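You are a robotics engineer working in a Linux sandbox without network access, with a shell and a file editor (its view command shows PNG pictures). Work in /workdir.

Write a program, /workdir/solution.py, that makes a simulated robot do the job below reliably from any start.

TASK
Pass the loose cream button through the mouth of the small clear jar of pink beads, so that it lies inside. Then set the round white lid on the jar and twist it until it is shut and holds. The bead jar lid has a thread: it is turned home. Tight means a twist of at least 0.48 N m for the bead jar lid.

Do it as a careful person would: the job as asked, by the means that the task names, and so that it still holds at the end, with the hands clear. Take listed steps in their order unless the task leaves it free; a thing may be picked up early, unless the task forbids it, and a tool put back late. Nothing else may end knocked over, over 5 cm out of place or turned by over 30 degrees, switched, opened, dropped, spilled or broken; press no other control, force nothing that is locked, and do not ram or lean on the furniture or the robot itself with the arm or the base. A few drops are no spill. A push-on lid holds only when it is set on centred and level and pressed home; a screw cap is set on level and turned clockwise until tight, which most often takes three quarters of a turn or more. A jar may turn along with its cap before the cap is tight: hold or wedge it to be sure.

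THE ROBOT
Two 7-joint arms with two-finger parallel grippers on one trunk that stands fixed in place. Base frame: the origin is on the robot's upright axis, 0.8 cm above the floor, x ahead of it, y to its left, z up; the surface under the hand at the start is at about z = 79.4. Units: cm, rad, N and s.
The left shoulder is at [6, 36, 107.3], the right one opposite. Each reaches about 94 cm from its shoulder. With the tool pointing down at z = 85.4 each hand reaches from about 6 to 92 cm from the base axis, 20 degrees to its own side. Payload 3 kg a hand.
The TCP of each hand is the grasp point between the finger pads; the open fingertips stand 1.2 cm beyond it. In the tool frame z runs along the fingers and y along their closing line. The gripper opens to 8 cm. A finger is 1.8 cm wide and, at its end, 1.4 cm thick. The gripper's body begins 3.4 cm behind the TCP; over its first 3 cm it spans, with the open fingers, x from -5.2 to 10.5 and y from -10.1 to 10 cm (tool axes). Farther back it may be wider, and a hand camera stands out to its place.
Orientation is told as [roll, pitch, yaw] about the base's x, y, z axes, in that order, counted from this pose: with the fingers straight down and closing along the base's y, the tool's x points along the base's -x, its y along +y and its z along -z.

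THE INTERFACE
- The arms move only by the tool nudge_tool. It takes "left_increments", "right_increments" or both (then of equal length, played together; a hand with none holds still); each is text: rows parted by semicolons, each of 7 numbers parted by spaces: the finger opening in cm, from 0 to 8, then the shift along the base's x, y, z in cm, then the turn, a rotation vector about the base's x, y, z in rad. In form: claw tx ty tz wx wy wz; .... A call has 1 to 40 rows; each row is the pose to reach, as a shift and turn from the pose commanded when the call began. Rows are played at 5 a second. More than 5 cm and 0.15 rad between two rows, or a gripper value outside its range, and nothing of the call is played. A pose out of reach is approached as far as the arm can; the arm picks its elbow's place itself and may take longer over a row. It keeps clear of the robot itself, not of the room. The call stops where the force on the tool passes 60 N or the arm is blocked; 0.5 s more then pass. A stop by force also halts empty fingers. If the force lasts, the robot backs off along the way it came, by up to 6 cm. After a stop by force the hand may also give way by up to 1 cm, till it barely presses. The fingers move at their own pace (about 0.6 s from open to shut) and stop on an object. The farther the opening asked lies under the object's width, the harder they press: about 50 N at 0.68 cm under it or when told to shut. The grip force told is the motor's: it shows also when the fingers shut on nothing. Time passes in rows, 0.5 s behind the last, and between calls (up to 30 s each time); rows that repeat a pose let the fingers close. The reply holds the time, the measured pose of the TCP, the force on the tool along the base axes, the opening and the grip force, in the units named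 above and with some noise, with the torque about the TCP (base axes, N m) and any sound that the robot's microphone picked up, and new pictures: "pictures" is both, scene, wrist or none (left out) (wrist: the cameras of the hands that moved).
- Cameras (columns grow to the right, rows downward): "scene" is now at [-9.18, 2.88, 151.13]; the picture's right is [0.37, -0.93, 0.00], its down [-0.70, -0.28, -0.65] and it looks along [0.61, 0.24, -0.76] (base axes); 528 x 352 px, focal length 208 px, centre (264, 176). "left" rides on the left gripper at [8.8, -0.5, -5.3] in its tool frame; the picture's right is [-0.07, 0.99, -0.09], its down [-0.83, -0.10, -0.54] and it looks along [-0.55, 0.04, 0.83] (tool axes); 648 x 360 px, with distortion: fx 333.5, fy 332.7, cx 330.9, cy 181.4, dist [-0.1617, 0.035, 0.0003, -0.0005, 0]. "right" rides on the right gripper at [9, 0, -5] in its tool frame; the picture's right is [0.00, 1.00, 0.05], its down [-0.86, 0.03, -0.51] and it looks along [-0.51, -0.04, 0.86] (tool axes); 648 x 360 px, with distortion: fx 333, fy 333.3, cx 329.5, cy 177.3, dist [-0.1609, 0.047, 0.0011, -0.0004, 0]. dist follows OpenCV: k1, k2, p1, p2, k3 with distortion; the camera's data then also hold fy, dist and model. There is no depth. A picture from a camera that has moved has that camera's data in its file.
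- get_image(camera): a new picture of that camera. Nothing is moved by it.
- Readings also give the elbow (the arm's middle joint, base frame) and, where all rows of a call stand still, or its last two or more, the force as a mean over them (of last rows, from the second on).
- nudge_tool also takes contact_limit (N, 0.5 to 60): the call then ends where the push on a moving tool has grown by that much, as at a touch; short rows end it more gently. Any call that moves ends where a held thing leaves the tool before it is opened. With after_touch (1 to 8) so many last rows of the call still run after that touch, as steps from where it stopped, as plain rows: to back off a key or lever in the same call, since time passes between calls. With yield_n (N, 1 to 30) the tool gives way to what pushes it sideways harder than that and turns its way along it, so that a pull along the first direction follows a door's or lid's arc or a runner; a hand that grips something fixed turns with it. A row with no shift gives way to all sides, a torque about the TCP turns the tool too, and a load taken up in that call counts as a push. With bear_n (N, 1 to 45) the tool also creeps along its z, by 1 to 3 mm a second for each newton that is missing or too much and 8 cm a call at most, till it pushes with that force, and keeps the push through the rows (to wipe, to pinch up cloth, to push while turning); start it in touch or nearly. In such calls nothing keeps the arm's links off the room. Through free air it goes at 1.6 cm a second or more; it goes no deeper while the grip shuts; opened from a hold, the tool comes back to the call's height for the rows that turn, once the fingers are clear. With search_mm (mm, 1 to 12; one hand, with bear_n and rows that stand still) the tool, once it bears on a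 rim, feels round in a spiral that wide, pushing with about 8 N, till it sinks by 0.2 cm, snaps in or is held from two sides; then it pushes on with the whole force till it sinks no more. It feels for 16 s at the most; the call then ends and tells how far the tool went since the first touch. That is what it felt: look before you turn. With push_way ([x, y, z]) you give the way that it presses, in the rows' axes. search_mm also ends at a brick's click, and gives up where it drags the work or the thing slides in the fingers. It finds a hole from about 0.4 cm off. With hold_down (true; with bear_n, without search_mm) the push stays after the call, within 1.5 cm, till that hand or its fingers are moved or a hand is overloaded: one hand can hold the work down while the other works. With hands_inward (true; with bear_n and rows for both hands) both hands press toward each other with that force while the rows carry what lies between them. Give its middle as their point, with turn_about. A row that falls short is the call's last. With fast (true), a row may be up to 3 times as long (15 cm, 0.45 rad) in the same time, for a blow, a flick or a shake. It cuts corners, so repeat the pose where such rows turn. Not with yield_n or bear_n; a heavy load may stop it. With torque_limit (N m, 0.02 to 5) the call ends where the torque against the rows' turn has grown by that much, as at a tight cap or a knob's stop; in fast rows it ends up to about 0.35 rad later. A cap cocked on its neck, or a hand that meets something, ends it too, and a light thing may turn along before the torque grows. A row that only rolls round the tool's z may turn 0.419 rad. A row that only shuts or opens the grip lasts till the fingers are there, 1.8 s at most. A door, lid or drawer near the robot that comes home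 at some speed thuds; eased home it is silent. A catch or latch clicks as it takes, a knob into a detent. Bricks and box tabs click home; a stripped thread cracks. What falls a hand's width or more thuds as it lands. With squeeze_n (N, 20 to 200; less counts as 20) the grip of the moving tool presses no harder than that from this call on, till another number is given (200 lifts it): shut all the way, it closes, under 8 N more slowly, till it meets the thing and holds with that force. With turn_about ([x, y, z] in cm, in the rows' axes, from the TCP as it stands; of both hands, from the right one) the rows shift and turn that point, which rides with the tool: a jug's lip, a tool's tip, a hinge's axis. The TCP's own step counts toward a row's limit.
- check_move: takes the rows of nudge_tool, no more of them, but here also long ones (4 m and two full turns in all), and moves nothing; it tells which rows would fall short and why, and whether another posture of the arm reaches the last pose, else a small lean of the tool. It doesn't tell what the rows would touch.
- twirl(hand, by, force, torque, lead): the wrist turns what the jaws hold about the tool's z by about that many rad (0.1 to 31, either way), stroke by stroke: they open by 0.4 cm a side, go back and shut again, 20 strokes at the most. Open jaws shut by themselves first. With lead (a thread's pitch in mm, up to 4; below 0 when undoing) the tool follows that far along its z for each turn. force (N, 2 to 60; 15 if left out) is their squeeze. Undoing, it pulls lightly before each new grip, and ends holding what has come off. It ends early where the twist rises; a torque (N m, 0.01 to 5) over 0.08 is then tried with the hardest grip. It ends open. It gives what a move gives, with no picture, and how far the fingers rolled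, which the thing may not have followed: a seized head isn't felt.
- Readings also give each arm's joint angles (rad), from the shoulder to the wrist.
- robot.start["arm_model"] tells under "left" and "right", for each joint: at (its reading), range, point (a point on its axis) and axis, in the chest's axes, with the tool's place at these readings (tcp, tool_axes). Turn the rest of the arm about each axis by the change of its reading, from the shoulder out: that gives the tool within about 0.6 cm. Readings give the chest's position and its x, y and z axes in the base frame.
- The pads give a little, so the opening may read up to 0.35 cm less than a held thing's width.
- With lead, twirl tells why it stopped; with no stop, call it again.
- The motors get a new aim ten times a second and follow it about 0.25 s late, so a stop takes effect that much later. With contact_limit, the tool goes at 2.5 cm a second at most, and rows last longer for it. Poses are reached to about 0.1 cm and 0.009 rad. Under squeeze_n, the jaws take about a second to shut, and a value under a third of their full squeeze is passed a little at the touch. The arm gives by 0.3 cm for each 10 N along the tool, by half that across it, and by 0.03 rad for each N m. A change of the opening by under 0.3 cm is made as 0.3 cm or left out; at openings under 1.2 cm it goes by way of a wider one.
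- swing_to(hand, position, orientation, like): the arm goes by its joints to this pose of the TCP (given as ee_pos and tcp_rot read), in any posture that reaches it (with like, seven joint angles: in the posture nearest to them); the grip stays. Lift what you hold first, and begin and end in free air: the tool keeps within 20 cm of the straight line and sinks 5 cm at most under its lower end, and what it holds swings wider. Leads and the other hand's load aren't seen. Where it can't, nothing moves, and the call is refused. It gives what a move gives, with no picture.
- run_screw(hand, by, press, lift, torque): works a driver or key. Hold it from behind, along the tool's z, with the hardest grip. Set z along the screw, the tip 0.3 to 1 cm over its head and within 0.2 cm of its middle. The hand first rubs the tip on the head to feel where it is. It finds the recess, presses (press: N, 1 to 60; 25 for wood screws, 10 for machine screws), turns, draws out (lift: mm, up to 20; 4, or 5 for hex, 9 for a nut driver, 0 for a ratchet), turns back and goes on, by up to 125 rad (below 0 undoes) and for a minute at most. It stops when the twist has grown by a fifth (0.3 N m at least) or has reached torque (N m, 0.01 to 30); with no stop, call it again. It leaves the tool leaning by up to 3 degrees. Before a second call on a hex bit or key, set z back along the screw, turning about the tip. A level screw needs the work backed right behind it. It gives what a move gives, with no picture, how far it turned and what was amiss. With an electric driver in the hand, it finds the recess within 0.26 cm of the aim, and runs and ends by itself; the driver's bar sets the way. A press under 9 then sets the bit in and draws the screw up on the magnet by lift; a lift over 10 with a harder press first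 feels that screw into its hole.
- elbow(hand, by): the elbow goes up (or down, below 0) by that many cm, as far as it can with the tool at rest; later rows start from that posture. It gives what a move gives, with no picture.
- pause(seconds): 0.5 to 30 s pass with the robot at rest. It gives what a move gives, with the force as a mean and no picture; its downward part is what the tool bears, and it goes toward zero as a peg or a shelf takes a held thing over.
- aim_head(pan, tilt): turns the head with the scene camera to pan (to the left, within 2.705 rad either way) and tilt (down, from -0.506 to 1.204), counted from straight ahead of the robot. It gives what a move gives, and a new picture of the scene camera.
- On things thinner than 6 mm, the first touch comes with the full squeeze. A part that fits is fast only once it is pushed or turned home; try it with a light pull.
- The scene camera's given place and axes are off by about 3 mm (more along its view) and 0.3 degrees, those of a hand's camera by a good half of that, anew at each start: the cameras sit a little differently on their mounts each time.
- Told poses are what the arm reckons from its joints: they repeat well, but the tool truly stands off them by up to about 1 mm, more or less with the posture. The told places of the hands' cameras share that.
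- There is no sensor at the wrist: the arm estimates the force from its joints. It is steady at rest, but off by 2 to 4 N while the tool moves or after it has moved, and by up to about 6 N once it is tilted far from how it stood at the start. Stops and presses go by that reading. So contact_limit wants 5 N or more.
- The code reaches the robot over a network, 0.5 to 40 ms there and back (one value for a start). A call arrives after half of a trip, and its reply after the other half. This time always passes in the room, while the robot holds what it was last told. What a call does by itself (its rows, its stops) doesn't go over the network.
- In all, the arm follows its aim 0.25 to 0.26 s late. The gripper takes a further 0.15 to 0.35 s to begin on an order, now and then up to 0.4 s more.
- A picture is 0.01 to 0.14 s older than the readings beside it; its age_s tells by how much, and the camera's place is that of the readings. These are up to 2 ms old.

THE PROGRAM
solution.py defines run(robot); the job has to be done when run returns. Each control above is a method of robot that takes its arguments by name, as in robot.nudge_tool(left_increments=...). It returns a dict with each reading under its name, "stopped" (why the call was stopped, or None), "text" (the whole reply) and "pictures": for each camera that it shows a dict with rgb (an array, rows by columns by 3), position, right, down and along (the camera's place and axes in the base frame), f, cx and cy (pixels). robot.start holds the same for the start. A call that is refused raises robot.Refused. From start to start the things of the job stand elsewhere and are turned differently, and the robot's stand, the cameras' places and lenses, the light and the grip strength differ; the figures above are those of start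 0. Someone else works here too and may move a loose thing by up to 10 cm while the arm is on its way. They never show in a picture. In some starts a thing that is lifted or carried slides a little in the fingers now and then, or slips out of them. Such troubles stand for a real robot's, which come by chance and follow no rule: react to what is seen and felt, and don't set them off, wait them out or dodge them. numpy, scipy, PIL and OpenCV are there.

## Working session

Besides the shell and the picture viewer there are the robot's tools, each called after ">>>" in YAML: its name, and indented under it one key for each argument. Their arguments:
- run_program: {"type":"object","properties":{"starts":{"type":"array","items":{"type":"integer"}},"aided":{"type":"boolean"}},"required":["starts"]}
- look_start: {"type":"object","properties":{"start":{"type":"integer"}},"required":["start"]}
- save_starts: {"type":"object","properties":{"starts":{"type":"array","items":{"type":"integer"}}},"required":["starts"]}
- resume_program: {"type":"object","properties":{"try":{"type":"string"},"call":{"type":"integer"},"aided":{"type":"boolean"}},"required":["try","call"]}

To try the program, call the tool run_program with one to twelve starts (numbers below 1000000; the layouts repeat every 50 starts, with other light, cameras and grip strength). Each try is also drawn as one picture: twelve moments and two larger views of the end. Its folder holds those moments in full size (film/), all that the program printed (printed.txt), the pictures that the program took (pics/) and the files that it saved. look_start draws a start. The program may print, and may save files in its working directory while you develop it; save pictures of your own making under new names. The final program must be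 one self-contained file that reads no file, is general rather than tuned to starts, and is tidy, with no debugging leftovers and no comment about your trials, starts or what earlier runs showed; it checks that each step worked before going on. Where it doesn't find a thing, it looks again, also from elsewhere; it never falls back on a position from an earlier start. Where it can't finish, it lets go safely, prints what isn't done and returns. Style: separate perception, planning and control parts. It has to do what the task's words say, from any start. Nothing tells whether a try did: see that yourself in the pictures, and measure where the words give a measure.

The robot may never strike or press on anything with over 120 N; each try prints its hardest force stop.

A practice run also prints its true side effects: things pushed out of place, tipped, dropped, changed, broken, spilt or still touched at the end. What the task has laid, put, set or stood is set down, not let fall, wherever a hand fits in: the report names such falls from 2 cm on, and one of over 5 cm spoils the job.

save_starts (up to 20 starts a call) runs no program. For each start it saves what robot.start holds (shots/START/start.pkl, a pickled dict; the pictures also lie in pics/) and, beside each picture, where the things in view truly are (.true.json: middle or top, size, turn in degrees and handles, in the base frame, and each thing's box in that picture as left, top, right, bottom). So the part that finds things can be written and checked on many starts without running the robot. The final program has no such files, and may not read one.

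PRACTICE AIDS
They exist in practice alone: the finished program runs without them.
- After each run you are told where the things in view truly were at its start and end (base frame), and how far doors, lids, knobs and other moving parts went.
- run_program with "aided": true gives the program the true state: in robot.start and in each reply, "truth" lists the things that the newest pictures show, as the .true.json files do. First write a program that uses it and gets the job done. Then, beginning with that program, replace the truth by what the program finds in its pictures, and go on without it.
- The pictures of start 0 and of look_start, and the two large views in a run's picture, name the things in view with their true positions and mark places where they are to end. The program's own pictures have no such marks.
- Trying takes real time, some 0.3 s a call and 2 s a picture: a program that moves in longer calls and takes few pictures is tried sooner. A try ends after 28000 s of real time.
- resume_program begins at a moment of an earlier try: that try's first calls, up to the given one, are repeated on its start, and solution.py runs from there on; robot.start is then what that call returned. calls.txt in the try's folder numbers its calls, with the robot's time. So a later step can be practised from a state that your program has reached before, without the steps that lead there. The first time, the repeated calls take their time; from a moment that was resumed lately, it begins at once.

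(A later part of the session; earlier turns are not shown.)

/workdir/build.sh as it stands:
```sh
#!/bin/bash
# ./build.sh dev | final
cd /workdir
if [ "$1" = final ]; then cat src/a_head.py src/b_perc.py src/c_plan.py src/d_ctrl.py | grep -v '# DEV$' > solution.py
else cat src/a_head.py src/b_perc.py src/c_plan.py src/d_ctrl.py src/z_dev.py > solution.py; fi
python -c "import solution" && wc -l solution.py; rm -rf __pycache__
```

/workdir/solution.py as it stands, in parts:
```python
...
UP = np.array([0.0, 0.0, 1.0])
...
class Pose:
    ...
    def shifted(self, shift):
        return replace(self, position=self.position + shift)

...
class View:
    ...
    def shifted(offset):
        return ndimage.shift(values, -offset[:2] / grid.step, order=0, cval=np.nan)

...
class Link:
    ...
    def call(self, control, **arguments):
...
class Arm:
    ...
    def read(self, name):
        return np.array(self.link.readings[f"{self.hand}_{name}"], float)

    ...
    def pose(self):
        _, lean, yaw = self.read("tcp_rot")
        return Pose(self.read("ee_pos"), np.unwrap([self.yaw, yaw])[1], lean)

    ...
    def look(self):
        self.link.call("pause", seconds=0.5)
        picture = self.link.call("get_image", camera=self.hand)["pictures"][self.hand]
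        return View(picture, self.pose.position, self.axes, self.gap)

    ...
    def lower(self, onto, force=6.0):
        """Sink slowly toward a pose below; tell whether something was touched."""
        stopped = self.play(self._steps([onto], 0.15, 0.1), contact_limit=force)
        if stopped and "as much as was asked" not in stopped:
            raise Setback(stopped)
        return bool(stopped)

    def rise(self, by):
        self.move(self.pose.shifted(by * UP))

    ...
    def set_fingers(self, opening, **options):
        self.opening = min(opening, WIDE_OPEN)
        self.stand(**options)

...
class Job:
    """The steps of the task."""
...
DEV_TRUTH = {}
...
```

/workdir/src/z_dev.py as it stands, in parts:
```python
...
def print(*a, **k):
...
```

>>> run_program:
  starts: [110,115,116,121,122,123,124]
  aided: true

```text
start 110: the program ran to its end; ended at 345 s after 246 calls; force stops 0; side effects: none; picture: runs/031_start110/film.png
truly, at the start (base frame, cm): button middle [43.4, 27.4, 79.4], turned 147.0 degrees; bead jar top [38.4, -4.0, 79.6], turned 68.0 degrees; bead jar middle [38.4, -4.0, 82.7], turned 68.0 degrees; tumbler middle [55.3, 37.0, 83.8], turned -65.0 degrees; bead jar lid middle [57.1, -15.1, 79.8], turned -119.0 degrees; round greeting stamp middle [73.5, -40.4, 80.0], turned 91.0 degrees; stamp positioner lid middle [73.1, -42.0, 80.4], turned to -0.0 degrees (shut 0.0, open 174.0); stamp positioner middle [73.9, -41.9, 79.8], turned -89.0 degrees; garden stamp case middle [74.2, 45.9, 79.8], turned -88.0 degrees; grid paper pad middle [79.4, 4.7, 79.6], turned -89.0 degrees; red ink pad lid middle [64.5, -60.3, 80.8], turned to -0.0 degrees (shut 0.0, open 118.0); red ink pad middle [64.6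, -60.3, 79.9], turned -73.0 degrees; tea stamp case sleeve middle [87.4, 19.8, 81.3], turned to -0.0 degrees (shut 0.0, open 5.0); tea stamp case spine middle [87.3, 26.8, 80.6], turned to -0.0 degrees (shut 0.0, open 90.0); tea stamp case lid middle [87.4, 19.3, 81.1], turned to -0.0 degrees (shut 0.0, open 90.0)
truly, at the end (base frame, cm): button middle [37.8, -4.6, 82.6], turned -163.0 degrees; bead jar top [37.9, -3.9, 79.6], turned 51.0 degrees; bead jar middle [37.9, -3.9, 82.7], turned 51.0 degrees; tumbler middle [55.3, 37.0, 83.8], turned -65.0 degrees
truly, parts that move: stamp positioner lid turns from 0 (shut) to 174 (open) degrees: -0 at the start, -0 to -0 on the way, -0 at the end; red ink pad lid turns from 0 (shut) to 118 (open) degrees: -0 at the start, -0 to -0 on the way, -0 at the end; tea stamp case sleeve turns from 0 (shut) to 5 (open) degrees: -0 at the start, -0 to -0 on the way, -0 at the end; tea stamp case spine turns from 0 (shut) to 90 (open) degrees: -0 at the start, -0 to -0 on the way, -0 at the end; tea stamp case lid turns from 0 (shut) to 90 (open) degrees: -0 at the start, -0 to -0 on the way, -0 at the end; blue ink pad lid turns from 0 (shut) to 118 (open) degrees: -0 at the start, -0 to -0 on the way, -0 at the end; garden stamp case spine turns from 0 (shut) to 90 (open) degrees: 90 at the start, 90 to 90 on the way, 90 at the end; month stamp case spine turns from 0 (shut) to 90 (open) degrees: -0 at the start, -0 to -0 on the way, -0 at the end
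   !! clings
The lid is tightened with 0.78 N m.
The job is done.

start 115: the program ran to its end; ended at 324 s after 243 calls; force stops 0; side effects: none; picture: runs/031_start115/film.png
truly, at the start (base frame, cm): button middle [60.5, 26.9, 74.3], turned 61.0 degrees; bead jar top [46.6, -6.7, 74.5], turned 25.0 degrees; bead jar middle [46.6, -6.7, 77.3], turned 25.0 degrees; tumbler middle [51.0, 40.9, 78.6], turned 129.0 degrees; bead jar lid middle [52.5, -13.4, 74.7], turned -68.0 degrees; garden stamp case middle [77.8, 39.4, 74.6], turned -88.0 degrees; garden stamp case spine middle [77.5, 46.8, 74.4], turned to 90.0 degrees (shut 0.0, open 90.0)
truly, at the end (base frame, cm): button middle [45.6, -6.3, 77.4], turned 34.0 degrees; bead jar top [46.6, -6.7, 74.5], turned 9.0 degrees; bead jar middle [46.6, -6.7, 77.3], turned 9.0 degrees; tumbler middle [51.0, 40.9, 78.6], turned 129.0 degrees
truly, parts that move: garden stamp case spine turns from 0 (shut) to 90 (open) degrees: 90 at the start, 90 to 90 on the way, 90 at the end; red ink pad lid turns from 0 (shut) to 118 (open) degrees: -0 at the start, -0 to -0 on the way, -0 at the end; month stamp case spine turns from 0 (shut) to 90 (open) degrees: -0 at the start, -0 to -0 on the way, -0 at the end; tea stamp case lid turns from 0 (shut) to 90 (open) degrees: -0 at the start, -0 to -0 on the way, -0 at the end; tea stamp case sleeve turns from 0 (shut) to 5 (open) degrees: -0 at the start, -0 to -0 on the way, -0 at the end; tea stamp case spine turns from 0 (shut) to 90 (open) degrees: -0 at the start, -0 to -0 on the way, -0 at the end; garden stamp case sleeve turns from 0 (shut) to 5 (open) degrees: -0 at the start, -0 to -0 on the way, -0 at the end; garden stamp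 case lid turns from 0 (shut) to 90 (open) degrees: 90 at the start, 90 to 90 on the way, 90 at the end
The lid is tightened with 0.79 N m.
The job is done.

start 116: the program ran to its end; ended at 330 s after 237 calls; force stops 0; side effects: none; picture: runs/031_start116/film.png
truly, at the start (base frame, cm): button middle [54.3, 24.3, 72.2], turned 153.0 degrees; bead jar top [57.7, -0.7, 72.4], turned -74.0 degrees; bead jar middle [57.7, -0.7, 75.1], turned -74.0 degrees; bead jar lid middle [61.5, -18.8, 72.6], turned -56.0 degrees; round greeting stamp middle [78.7, -37.0, 72.7], turned 92.0 degrees; stamp positioner lid middle [78.4, -38.4, 73.1], turned to -0.0 degrees (shut 0.0, open 174.0); stamp positioner middle [79.2, -38.4, 72.5], turned -88.0 degrees; garden stamp case middle [77.3, 40.3, 72.5], turned -86.0 degrees; red ink pad lid middle [75.8, -53.3, 73.4], turned to -0.0 degrees (shut 0.0, open 118.0); red ink pad middle [75.9, -53.3, 72.6], turned -79.0 degrees
truly, at the end (base frame, cm): button middle [57.7, -1.0, 75.0], turned -142.0 degrees; bead jar top [58.0, -0.6, 72.4], turned -85.0 degrees; bead jar middle [58.0, -0.6, 75.1], turned -85.0 degrees
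truly, parts that move: stamp positioner lid turns from 0 (shut) to 174 (open) degrees: -0 at the start, -0 to -0 on the way, -0 at the end; red ink pad lid turns from 0 (shut) to 118 (open) degrees: -0 at the start, -0 to -0 on the way, -0 at the end; month stamp case spine turns from 0 (shut) to 90 (open) degrees: -0 at the start, -0 to -0 on the way, -0 at the end; tea stamp case lid turns from 0 (shut) to 90 (open) degrees: -0 at the start, -0 to -0 on the way, -0 at the end; tea stamp case sleeve turns from 0 (shut) to 5 (open) degrees: -0 at the start, -0 to -0 on the way, -0 at the end; month stamp case sleeve turns from 0 (shut) to 5 (open) degrees: 0 at the start, 0 to 0 on the way, 0 at the end; month stamp case lid turns from 0 (shut) to 90 (open) degrees: -0 at the start, -0 to -0 on the way, -0 at the end; tea stamp case spine turns from 0 (shut) to 90 (open) degrees: -0 at the start, -0 to -0 on the way, -0 at the end
The lid is tightened with 0.87 N m.
The job is done.

start 121: the program ran to its end; ended at 361 s after 275 calls; force stops 0; side effects: none; picture: runs/031_start121/film.png
truly, at the start (base frame, cm): button middle [45.7, 31.3, 82.6], turned -50.0 degrees; bead jar top [50.6, -1.3, 82.8], turned 75.0 degrees; bead jar middle [50.6, -1.3, 86.0], turned 75.0 degrees; tumbler middle [56.3, 43.0, 87.4], turned -27.0 degrees; bead jar lid middle [58.5, -5.1, 83.1], turned -118.0 degrees
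truly, at the end (base frame, cm): button middle [50.5, -0.7, 85.9], turned 38.0 degrees; bead jar top [50.6, -1.3, 82.8], turned 73.0 degrees; bead jar middle [50.6, -1.3, 86.0], turned 73.0 degrees; tumbler middle [56.3, 43.0, 87.4], turned -27.0 degrees
truly, parts that move: stamp positioner lid turns from 0 (shut) to 174 (open) degrees: -0 at the start, -0 to -0 on the way, -0 at the end; red ink pad lid turns from 0 (shut) to 118 (open) degrees: -0 at the start, -0 to -0 on the way, -0 at the end; month stamp case spine turns from 0 (shut) to 90 (open) degrees: -0 at the start, -0 to -0 on the way, -0 at the end; tea stamp case sleeve turns from 0 (shut) to 5 (open) degrees: -0 at the start, -0 to -0 on the way, -0 at the end; tea stamp case lid turns from 0 (shut) to 90 (open) degrees: -0 at the start, -0 to -0 on the way, -0 at the end; month stamp case lid turns from 0 (shut) to 90 (open) degrees: -0 at the start, -0 to -0 on the way, -0 at the end
   !! 80.9 ['heard: thud', 'stopped in row 14 (left hand): the held thing left the tool; the commanded pose is now the measured one']
Setback in putting the button into the jar: stopped in row 14 (left hand): the held thing left the tool; the commanded pose is now the measured one
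The lid is tightened with 0.86 N m.
The job is done.

start 122: the program ran to its end; ended at 314 s after 227 calls; force stops 0; side effects: none; picture: runs/031_start122/film.png
truly, at the start (base frame, cm): button middle [54.5, 5.0, 81.3], turned -64.0 degrees; bead jar top [54.0, 16.3, 81.5], turned 150.0 degrees; bead jar middle [54.0, 16.3, 84.6], turned 150.0 degrees; tumbler middle [55.9, 39.4, 86.1], turned 149.0 degrees; bead jar lid middle [47.8, -16.3, 81.7], turned -140.0 degrees; grid paper pad middle [80.1, -0.4, 81.5], turned -91.0 degrees; month stamp case spine middle [88.3, -10.3, 82.5], turned to -0.0 degrees (shut 0.0, open 90.0); sailboat stamp middle [87.4, -3.2, 82.8], turned 48.0 degrees; round greeting stamp middle [73.0, -46.3, 81.9], turned 89.0 degrees
truly, at the end (base frame, cm): button middle [53.5, 16.6, 84.3], turned -114.0 degrees; bead jar top [54.0, 16.5, 81.5], turned 148.0 degrees; bead jar middle [54.0, 16.5, 84.6], turned 148.0 degrees; tumbler middle [55.9, 39.4, 86.1], turned 149.0 degrees
truly, parts that move: month stamp case spine turns from 0 (shut) to 90 (open) degrees: -0 at the start, -0 to -0 on the way, -0 at the end; stamp positioner lid turns from 0 (shut) to 174 (open) degrees: -0 at the start, -0 to -0 on the way, -0 at the end; red ink pad lid turns from 0 (shut) to 118 (open) degrees: -0 at the start, -0 to -0 on the way, -0 at the end; garden stamp case spine turns from 0 (shut) to 90 (open) degrees: 90 at the start, 90 to 90 on the way, 90 at the end; tea stamp case spine turns from 0 (shut) to 90 (open) degrees: -0 at the start, -0 to -0 on the way, -0 at the end; tea stamp case sleeve turns from 0 (shut) to 5 (open) degrees: -0 at the start, -0 to -0 on the way, -0 at the end; tea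 stamp case lid turns from 0 (shut) to 90 (open) degrees: -0 at the start, -0 to -0 on the way, -0 at the end; garden stamp case sleeve turns from 0 (shut) to 5 (open) degrees: -0 at the start, -0 to -0 on the way, -0 at the end
The lid is tightened with 0.78 N m.
The job is done.

start 123: the program ran to its end; ended at 347 s after 264 calls; force stops 0; side effects: none; picture: runs/031_start123/film.png
truly, at the start (base frame, cm): button middle [64.6, 12.4, 70.1], turned -82.0 degrees; bead jar top [58.2, -1.3, 70.3], turned -175.0 degrees; bead jar middle [58.2, -1.3, 72.9], turned -175.0 degrees; bead jar lid middle [60.3, -15.0, 70.4], turned -93.0 degrees; stamp positioner lid middle [82.7, -35.7, 70.9], turned to -0.0 degrees (shut 0.0, open 174.0); round greeting stamp middle [82.9, -34.3, 70.6], turned 96.0 degrees; stamp positioner middle [83.5, -35.7, 70.4], turned -84.0 degrees; red ink pad lid middle [76.2, -51.7, 71.3], turned to -0.0 degrees (shut 0.0, open 118.0); red ink pad middle [76.3, -51.6, 70.5], turned -57.0 degrees; garden stamp case middle [76.4, 41.4, 70.4], turned -82.0 degrees
truly, at the end (base frame, cm): button middle [58.4, -0.9, 72.9], turned 46.0 degrees; bead jar top [58.8, -0.9, 70.3], turned -157.0 degrees; bead jar middle [58.8, -0.9, 72.9], turned -157.0 degrees
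truly, parts that move: stamp positioner lid turns from 0 (shut) to 174 (open) degrees: -0 at the start, -0 to -0 on the way, -0 at the end; red ink pad lid turns from 0 (shut) to 118 (open) degrees: -0 at the start, -0 to -0 on the way, -0 at the end; month stamp case spine turns from 0 (shut) to 90 (open) degrees: -0 at the start, -0 to -0 on the way, -0 at the end; tea stamp case lid turns from 0 (shut) to 90 (open) degrees: -0 at the start, -0 to -0 on the way, -0 at the end; tea stamp case sleeve turns from 0 (shut) to 5 (open) degrees: -0 at the start, -0 to -0 on the way, -0 at the end; month stamp case sleeve turns from 0 (shut) to 5 (open) degrees: 0 at the start, 0 to 0 on the way, 0 at the end; month stamp case lid turns from 0 (shut) to 90 (open) degrees: -0 at the start, -0 to -0 on the way, -0 at the end; tea stamp case spine turns from 0 (shut) to 90 (open) degrees: -0 at the start, -0 to -0 on the way, -0 at the end
   !! clings
   !! clings
   !! clings
   !! clings
The lid is tightened with 0.97 N m.
The job is done.

start 124: the program ran to its end; ended at 328 s after 239 calls; force stops 0; side effects: none; picture: runs/031_start124/film.png
truly, at the start (base frame, cm): button middle [59.9, 16.1, 72.8], turned 151.0 degrees; bead jar top [51.5, -11.0, 73.0], turned 126.0 degrees; bead jar middle [51.5, -11.0, 75.8], turned 126.0 degrees; red ink pad lid middle [76.7, -51.1, 74.1], turned to -0.0 degrees (shut 0.0, open 118.0); stamp positioner lid middle [83.4, -33.5, 73.8], turned to -0.0 degrees (shut 0.0, open 174.0); red ink pad middle [76.8, -51.1, 73.3], turned -109.0 degrees; round greeting stamp middle [83.6, -32.0, 73.4], turned 96.0 degrees; stamp positioner middle [84.1, -33.4, 73.2], turned -84.0 degrees; bead jar lid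 middle [66.4, -10.3, 73.2], turned -39.0 degrees; black ink cube lid middle [91.6, -45.4, 74.4], turned -118.0 degrees; black ink cube middle [91.6, -45.4, 73.5], turned -118.0 degrees; blue ink pad lid middle [85.1, -59.5, 74.1], turned to -0.0 degrees (shut 0.0, open 118.0); grid paper pad middle [85.0, 9.8, 73.0], turned -84.0 degrees; blue ink pad middle [85.2, -59.5, 73.3], turned -89.0 degrees
truly, at the end (base frame, cm): button middle [51.4, -10.6, 75.6], turned -147.0 degrees; bead jar top [51.8, -10.9, 73.0], turned 118.0 degrees; bead jar middle [51.8, -10.9, 75.8], turned 118.0 degrees
truly, parts that move: red ink pad lid turns from 0 (shut) to 118 (open) degrees: -0 at the start, -0 to -0 on the way, -0 at the end; stamp positioner lid turns from 0 (shut) to 174 (open) degrees: -0 at the start, -0 to -0 on the way, -0 at the end; blue ink pad lid turns from 0 (shut) to 118 (open) degrees: -0 at the start, -0 to -0 on the way, -0 at the end; month stamp case spine turns from 0 (shut) to 90 (open) degrees: -0 at the start, -0 to -0 on the way, -0 at the end; month stamp case sleeve turns from 0 (shut) to 5 (open) degrees: 0 at the start, 0 to 0 on the way, 0 at the end; month stamp case lid turns from 0 (shut) to 90 (open) degrees: -0 at the start, -0 to -0 on the way, -0 at the end; tea stamp case lid turns from 0 (shut) to 90 (open) degrees: -0 at the start, -0 to -0 on the way, -0 at the end; tea stamp case sleeve turns from 0 (shut) to 5 (open) degrees: -0 at the start, -0 to -0 on the way, -0 at the end
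The lid is tightened with 0.83 N m.
The job is done.
```

```bash
cd /workdir; sed -n '/ok: putting/,$p' runs/031_start123/dev.txt | grep -E "shift|cling|ok:|stroke|below" | cut -c1-110; cat > dev/lg2.py <<'E'
import re,sys,numpy as np
np.set_printoptions(precision=2,suppress=True,linewidth=200)
for l in open(f'runs/{sys.argv[1]}/log.txt'):
    p=l.split(None,5)
    if p[2]!='nudge' or not float(sys.argv[2])<=float(p[1])<=float(sys.argv[3]): continue
    ar=re.findall(r'\[([-\d\. e+]*)\]',l)
    row=np.array(ar[0].split(),float); pos=np.array(ar[1].split(),float); rot=np.array(ar[2].split(),float)
    gap=float(re.search(r'\] ([\d\.]+) \[',l).group(1))
    m=re.search(r'\[\[.*?\]\]',l); T=eval(m.group(0)) if m else [0,0,0]
    print(p[0],p[3],row[0].round(1),pos,rot[2],'F',*ar[3].split(),'g',gap,'lid',*T[0],'jar',*T[2], 'T' if 'as much' in l else '')
E
for r in runs/029_start61 runs/030_start55 runs/031_start110; do echo $r; sed -n '/ok: putting/,$p' $r/dev.txt | grep -E "cling|ok:|stroke" | cut -c1-28 | tr '\n' ' '; echo; done
```

```text
   ok: putting the button into the jar 104.1
   shift lid ['0.058', '0.251', '0.390'] [-0.36  0.47  0.  ]
   !! clings
   shift lid ['0.059', '0.248', '0.374'] [-0.37  0.48 -0.  ]
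   !! clings
   shift lid ['0.058', '0.257', '0.381'] [-0.37  0.48  0.  ]
   !! clings
   shift lid ['0.211', '0.029', '0.272'] [-0.36  0.47  0.  ]
   lid below rim 0.6 0.249
   ok: setting the lid on the jar 204.6
   stroke [ 0.11 -0.02 -0.15] [ 1.1 -3.6 14.3]
   shift lid ['0.283', '0.022', '0.168'] [0.03 0.6  0.  ]
   stroke [ 0.    0.12 -0.16] [-1.3  0.3 14. ]
   shift lid ['0.055', '0.196', '0.305'] [0.03 0.59 0.  ]
   !! clings
   shift lid ['0.309', '0.022', '0.178'] [0.03 0.6  0.  ]
   lid below rim 0.86 0.355
   ok: turning the lid home 275.7
   shift lid ['0.164', '0.008', '0.154'] [ 0.6  -0.09  0.  ]
   ok: tightening the lid 338.1
   ok: taking the hands away 347.2
runs/029_start61
   ok: putting the button in    !! clings    ok: setting the lid on th    stroke [ 0.07  0.   -0.13    stroke [ 0.02  0.01 -0.14    ok: turning the lid home     ok: tightening the lid 38    ok: taking the hands away 
runs/030_start55
   ok: putting the button in    !! clings    ok: setting the lid on th    stroke [ 0.03  0.   -0.16    stroke [ 0.04  0.04 -0.15    ok: turning the lid home     ok: tightening the lid 57    ok: taking the hands away 
runs/031_start110
   ok: putting the button in    ok: setting the lid on th    stroke [ 0.09  0.07 -0.17    !! clings    stroke [-0.06 -0.01 -0.15    ok: turning the lid home     ok: tightening the lid 33    ok: taking the hands away 
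```

```bash
cd /workdir && python dev/lg2.py 031_start123 138 199 | awk 'NR<=13 || NR>=22' | cut -c1-125
```

```text
107 r 6.6 [ 60.33 -14.98  71.4 ] 0.59 F 1.9 1.8 -0.2 g 6.61 lid 60.3 -15.0 70.4 jar 58.2 -1.3 72.9 
108 r 0.0 [ 60.32 -14.98  71.39] 0.59 F 1.3 1.4 -0.7 g 4.72 lid 60.3 -15.0 70.4 jar 58.2 -1.3 72.9 
109 r 0.0 [58.17 -1.31 80.63] 0.65 F -0.2 0.5 -1.1 g 4.7 lid 58.2 -1.3 79.7 jar 58.2 -1.3 72.9 
110 r 0.0 [58.12 -1.29 78.66] 0.66 F -0.9 -0.9 -0.7 g 4.7 lid 58.1 -1.3 77.7 jar 58.2 -1.3 72.9 
113 r 0.0 [58.21 -1.34 78.67] 0.66 F -0.1 -0.4 -1.8 g 4.7 lid 58.2 -1.4 77.7 jar 58.2 -1.3 72.9 
114 r 0.0 [58.21 -1.32 78.68] 0.66 F -0.2 -0.4 -1.8 g 4.7 lid 58.2 -1.3 77.7 jar 58.2 -1.3 72.9 
115 r 0.0 [58.12 -1.22 78.69] 0.66 F -0.6 0.1 -1.8 g 4.7 lid 58.1 -1.2 77.7 jar 58.2 -1.3 72.9 
116 r 0.0 [58.16 -1.24 76.96] 0.66 F 1.8 -2. 1.2 g 4.7 lid 58.2 -1.3 76.0 jar 58.2 -1.3 73.0 T
117 r 4.8 [58.16 -1.25 76.93] 0.65 F 0.9 -2.3 0. g 4.81 lid 58.2 -1.3 76.0 jar 58.2 -1.3 72.9 
118 r 5.1 [58.16 -1.25 76.93] 0.65 F 1.1 -2.3 0.3 g 5.09 lid 58.3 -1.4 76.0 jar 58.3 -1.4 72.9 
119 r 5.5 [58.17 -1.25 76.93] 0.65 F 1. -2.3 0.1 g 5.51 lid 58.5 -1.6 76.0 jar 58.5 -1.5 72.9 
122 r 6.7 [58.17 -1.26 76.92] 0.65 F 1.1 -2.2 0.1 g 6.7 lid 58.8 -2.0 76.0 jar 58.8 -2.0 72.9 
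125 r 0.0 [58.19 -1.27 76.92] 0.65 F 1.1 -2.3 0. g 4.73 lid 58.3 -1.2 76.0 jar 58.3 -1.3 72.9 
138 r 5.1 [58.26 -1.28 76.95] 0.65 F 0.9 -0.3 -0.2 g 5.11 lid 58.5 -1.4 76.0 jar 58.5 -1.4 73.0 
139 r 5.5 [58.26 -1.28 76.95] 0.65 F 1.1 -0.2 -0.1 g 5.53 lid 58.6 -1.5 76.0 jar 58.6 -1.6 73.0 
140 r 5.5 [58.7  -0.92 76.95] 0.66 F 0.5 -2. -0.1 g 5.53 lid 59.0 -1.2 76.0 jar 59.1 -1.2 73.0 
141 r 5.5 [58.33 -1.29 76.93] 0.66 F 1.8 -0.5 -0.6 g 5.53 lid 58.6 -1.5 76.0 jar 58.7 -1.6 73.0 
144 r 6.7 [58.32 -1.26 76.94] 0.66 F 1.3 0. -0.9 g 6.73 lid 59.0 -2.0 76.0 jar 59.0 -2.0 73.0 
147 r 0.0 [58.34 -1.27 76.95] 0.66 F 1.6 -0.1 0.1 g 4.72 lid 58.4 -1.2 76.0 jar 58.5 -1.3 73.0 
148 r 4.8 [58.34 -1.27 76.95] 0.66 F 1.7 -0.1 0. g 4.72 lid 58.4 -1.2 76.0 jar 58.5 -1.3 73.0 
149 r 5.1 [58.35 -1.28 76.96] 0.66 F 1.7 -0.4 0.2 g 5.11 lid 58.5 -1.4 76.0 jar 58.6 -1.4 73.0 
150 r 5.5 [58.22 -1.27 76.95] 0.66 F 1.9 -0.2 -0.2 g 5.53 lid 58.6 -1.5 76.0 jar 58.6 -1.5 73.0 
151 r 5.5 [58.89 -0.76 76.94] 0.66 F 1. -0.1 0. g 5.53 lid 59.0 -1.1 76.0 jar 59.0 -1.1 72.9 
152 r 5.5 [58.2  -1.29 76.95] 0.66 F 1.6 -0.6 -0.5 g 5.53 lid 58.9 -1.1 76.0 jar 58.9 -1.1 72.9 
155 r 6.7 [58.21 -1.28 76.96] 0.66 F 1.5 -0.4 -0.5 g 6.71 lid 58.9 -1.1 76.0 jar 58.9 -1.1 72.9 
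158 r 6.7 [58.19 -1.32 77.98] 0.66 F 0.3 0.8 0.1 g 6.71 lid 58.9 -1.1 76.0 jar 58.9 -1.1 72.9 
159 r 6.7 [58.21 -1.16 78.95] 0.65 F 0.8 -0.1 -1.2 g 6.71 lid 58.9 -1.1 76.0 jar 58.9 -1.1 72.9 
```

```bash
cd /workdir; ./build.sh dev && cat >> solution.py <<'E'


def run(robot):
    job = Job(robot)
    arm = job.arms[1]
    arm.yaw, arm.opening = float(arm.read('tcp_rot')[2]), arm.gap
    def say(t):
        c = np.array(DEV_TRUTH['bead jar lid']['centre'])
        print(t, arm.gap, arm.pose.position, 'lid in hand', (c - arm.pose.position) @ arm.axes, 'F', arm.read('contact_force'))
    arm.look(); say('start')
    t = arm.lower(arm.pose.shifted(-0.5 * UP), force=8); arm.look(); say(f'down {t}')
    arm.set_fingers(arm.gap + 0.6); arm.look(); say('open')
    g = arm.gap
    rows = '; '.join(f'{g + 0.8:.2f} 0 0 {-0.1 * k:.2f} 0 0 0' for k in range(1, 6))
    arm.opening = g + 0.8
    job.link.call('nudge_tool', right_increments=rows, contact_limit=8); arm.look(); say('open+down')
    arm.set_fingers(arm.gap + 0.6); arm.look(); say('open')
    for k in range(5):
        arm.rise(0.5); arm.look(); say('up')
E
```

```text
1559 solution.py
```

>>> resume_program:
  try: "031_start123"
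  call: 119
  aided: true

```text
start 123: the program crashed; ended at 157 s after 0 calls; force stops 0; side effects: bead jar/cap is still touched; picture: runs/032_start123/film.png
truly, at the start (base frame, cm): button middle [64.6, 12.4, 70.1], turned -82.0 degrees; bead jar top [58.2, -1.3, 70.3], turned -175.0 degrees; bead jar middle [58.2, -1.3, 72.9], turned -175.0 degrees; bead jar lid middle [60.3, -15.0, 70.4], turned -93.0 degrees; stamp positioner lid middle [82.7, -35.7, 70.9], turned to -0.0 degrees (shut 0.0, open 174.0); round greeting stamp middle [82.9, -34.3, 70.6], turned 96.0 degrees; stamp positioner middle [83.5, -35.7, 70.4], turned -84.0 degrees; red ink pad lid middle [76.2, -51.7, 71.3], turned to -0.0 degrees (shut 0.0, open 118.0); red ink pad middle [76.3, -51.6, 70.5], turned -57.0 degrees; garden stamp case middle [76.4, 41.4, 70.4], turned -82.0 degrees
truly, at the end (base frame, cm): button middle [58.7, -1.2, 72.8], turned 6.0 degrees; bead jar top [58.5, -1.5, 70.3], turned -168.0 degrees; bead jar middle [58.5, -1.5, 72.9], turned -168.0 degrees; bead jar lid middle [58.5, -1.6, 76.0], turned -90.0 degrees; grid paper pad middle [84.4, 5.7, 70.3], turned -84.0 degrees; month stamp case spine middle [92.5, -2.0, 71.1], turned to -0.0 degrees (shut 0.0, open 90.0); craft mat middle [92.9, 4.7, 70.0], turned -84.0 degrees; tea stamp case lid middle [90.2, 19.2, 71.6], turned to -0.0 degrees (shut 0.0, open 90.0); season stamp sheet middle [96.0, 3.1, 71.5], turned 55.0 degrees; month stamp sheet middle [95.9, 3.0, 70.7], turned -125.0 degrees; cardstock liner middle [95.9, 3.0, 70.5], turned -125.0 degrees; tea stamp case sleeve middle [90.2, 19.6, 71.8], turned to -0.0 degrees (shut 0.0, open 5.0); month stamp case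 middle [96.0, 3.2, 71.5], turned 55.0 degrees; tea stamp case middle [90.2, 19.6, 70.8], turned -84.0 degrees; month stamp case lid middle [96.2, 3.4, 70.7], turned to -0.0 degrees (shut 0.0, open 90.0); round greeting stamp middle [82.9, -34.3, 70.6], turned 96.0 degrees
truly, parts that move: stamp positioner lid turns from 0 (shut) to 174 (open) degrees: -0 at the start, -0 to -0 on the way, -0 at the end; red ink pad lid turns from 0 (shut) to 118 (open) degrees: -0 at the start, -0 to -0 on the way, -0 at the end; month stamp case spine turns from 0 (shut) to 90 (open) degrees: -0 at the start, -0 to -0 on the way, -0 at the end; tea stamp case lid turns from 0 (shut) to 90 (open) degrees: -0 at the start, -0 to -0 on the way, -0 at the end; tea stamp case sleeve turns from 0 (shut) to 5 (open) degrees: -0 at the start, -0 to -0 on the way, -0 at the end; month stamp case lid turns from 0 (shut) to 90 (open) degrees: -0 at the start, -0 to -0 on the way, -0 at the end; tea stamp case spine turns from 0 (shut) to 90 (open) degrees: -0 at the start, -0 to -0 on the way, -0 at the end
Traceback (most recent call last):
  File "solution.py", line 1563, in run
    job = Job(robot)
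  File "solution.py", line 937, in __init__
    self.arms = [Arm(self.link, hand) for hand in ("left", "right")]
                 ~~~^^^^^^^^^^^^^^^^^
  File "solution.py", line 803, in __init__
    self.build = Build(hand, link.readings, self.pose.position, self.axes)
                 ~~~~~^^^^^^^^^^^^^^^^^^^^^^^^^^^^^^^^^^^^^^^^^^^^^^^^^^^^
  File "solution.py", line 547, in __init__
    model, camera = start["arm_model"][hand], start["pictures"][hand]
                                              ~~~~~~~~~~~~~~~~~^^^^^^
KeyError: 'left'
```

```bash
cd /workdir && ls && wc -l src/*.py && cat build.sh && tail -60 solution.py
```

```text
build.sh
dev
pics
runs
shots
solution.py
src
src_bak_026
src_bak_030
start0
view
  182 src/a_head.py
  354 src/b_perc.py
  231 src/c_plan.py
  655 src/d_ctrl.py
  137 src/z_dev.py
 1559 total
#!/bin/bash
# ./build.sh dev | final
cd /workdir
if [ "$1" = final ]; then cat src/a_head.py src/b_perc.py src/c_plan.py src/d_ctrl.py | grep -v '# DEV$' > solution.py
else cat src/a_head.py src/b_perc.py src/c_plan.py src/d_ctrl.py src/z_dev.py > solution.py; fi
python -c "import solution" && wc -l solution.py; rm -rf __pycache__


def dev_wrap():
    import pickle, copy
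    g = globals()
    init = View.__init__
    def new_init(self, picture, tcp, tool_axes, gap):
        init(self, picture, tcp, tool_axes, gap)
        self.raw = (picture, tcp, tool_axes, gap)
    View.__init__ = new_init
    depth = [0]
    def wrap(name):
        f = g[name]
        def w(view, *a, **k):
            args = copy.deepcopy(a)
            depth[0] += 1
            try:
                r = f(view, *a, **k)
            finally:
                depth[0] -= 1
            if not depth[0]:
                DEV_REC.append(dict(f=name, raw=[v.raw for v in view] if isinstance(view, list) else view.raw, args=args, result=copy.deepcopy(r), truth=dict(DEV_TRUTH)))
            return r
        g[name] = w
    for name in list(g):
        if name.startswith(('find_near', 'find_anywhere', 'fit_outline', 'shows_')):
            wrap(name)
    run0 = g['run']
    def run(robot):
        try:
            run0(robot)
        finally:
            for r in DEV_REC:
                r['args'] = [vars(a) if isinstance(a, Thing) else (vars(a[0]) if i == 0 else ()) if isinstance(a, list) else a for i, a in enumerate(r['args'])]
                r['result'] = r['result'].xy if isinstance(r['result'], Thing) else r['result']
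            pickle.dump(DEV_REC, open('rec.pkl', 'wb'))
    g['run'] = run


dev_wrap()
dev_faults()


def run(robot):
    job = Job(robot)
    arm = job.arms[1]
    arm.yaw, arm.opening = float(arm.read('tcp_rot')[2]), arm.gap
    def say(t):
        c = np.array(DEV_TRUTH['bead jar lid']['centre'])
        print(t, arm.gap, arm.pose.position, 'lid in hand', (c - arm.pose.position) @ arm.axes, 'F', arm.read('contact_force'))
    arm.look(); say('start')
    t = arm.lower(arm.pose.shifted(-0.5 * UP), force=8); arm.look(); say(f'down {t}')
    arm.set_fingers(arm.gap + 0.6); arm.look(); say('open')
    g = arm.gap
    rows = '; '.join(f'{g + 0.8:.2f} 0 0 {-0.1 * k:.2f} 0 0 0' for k in range(1, 6))
    arm.opening = g + 0.8
    job.link.call('nudge_tool', right_increments=rows, contact_limit=8); arm.look(); say('open+down')
    arm.set_fingers(arm.gap + 0.6); arm.look(); say('open')
    for k in range(5):
        arm.rise(0.5); arm.look(); say('up')
```

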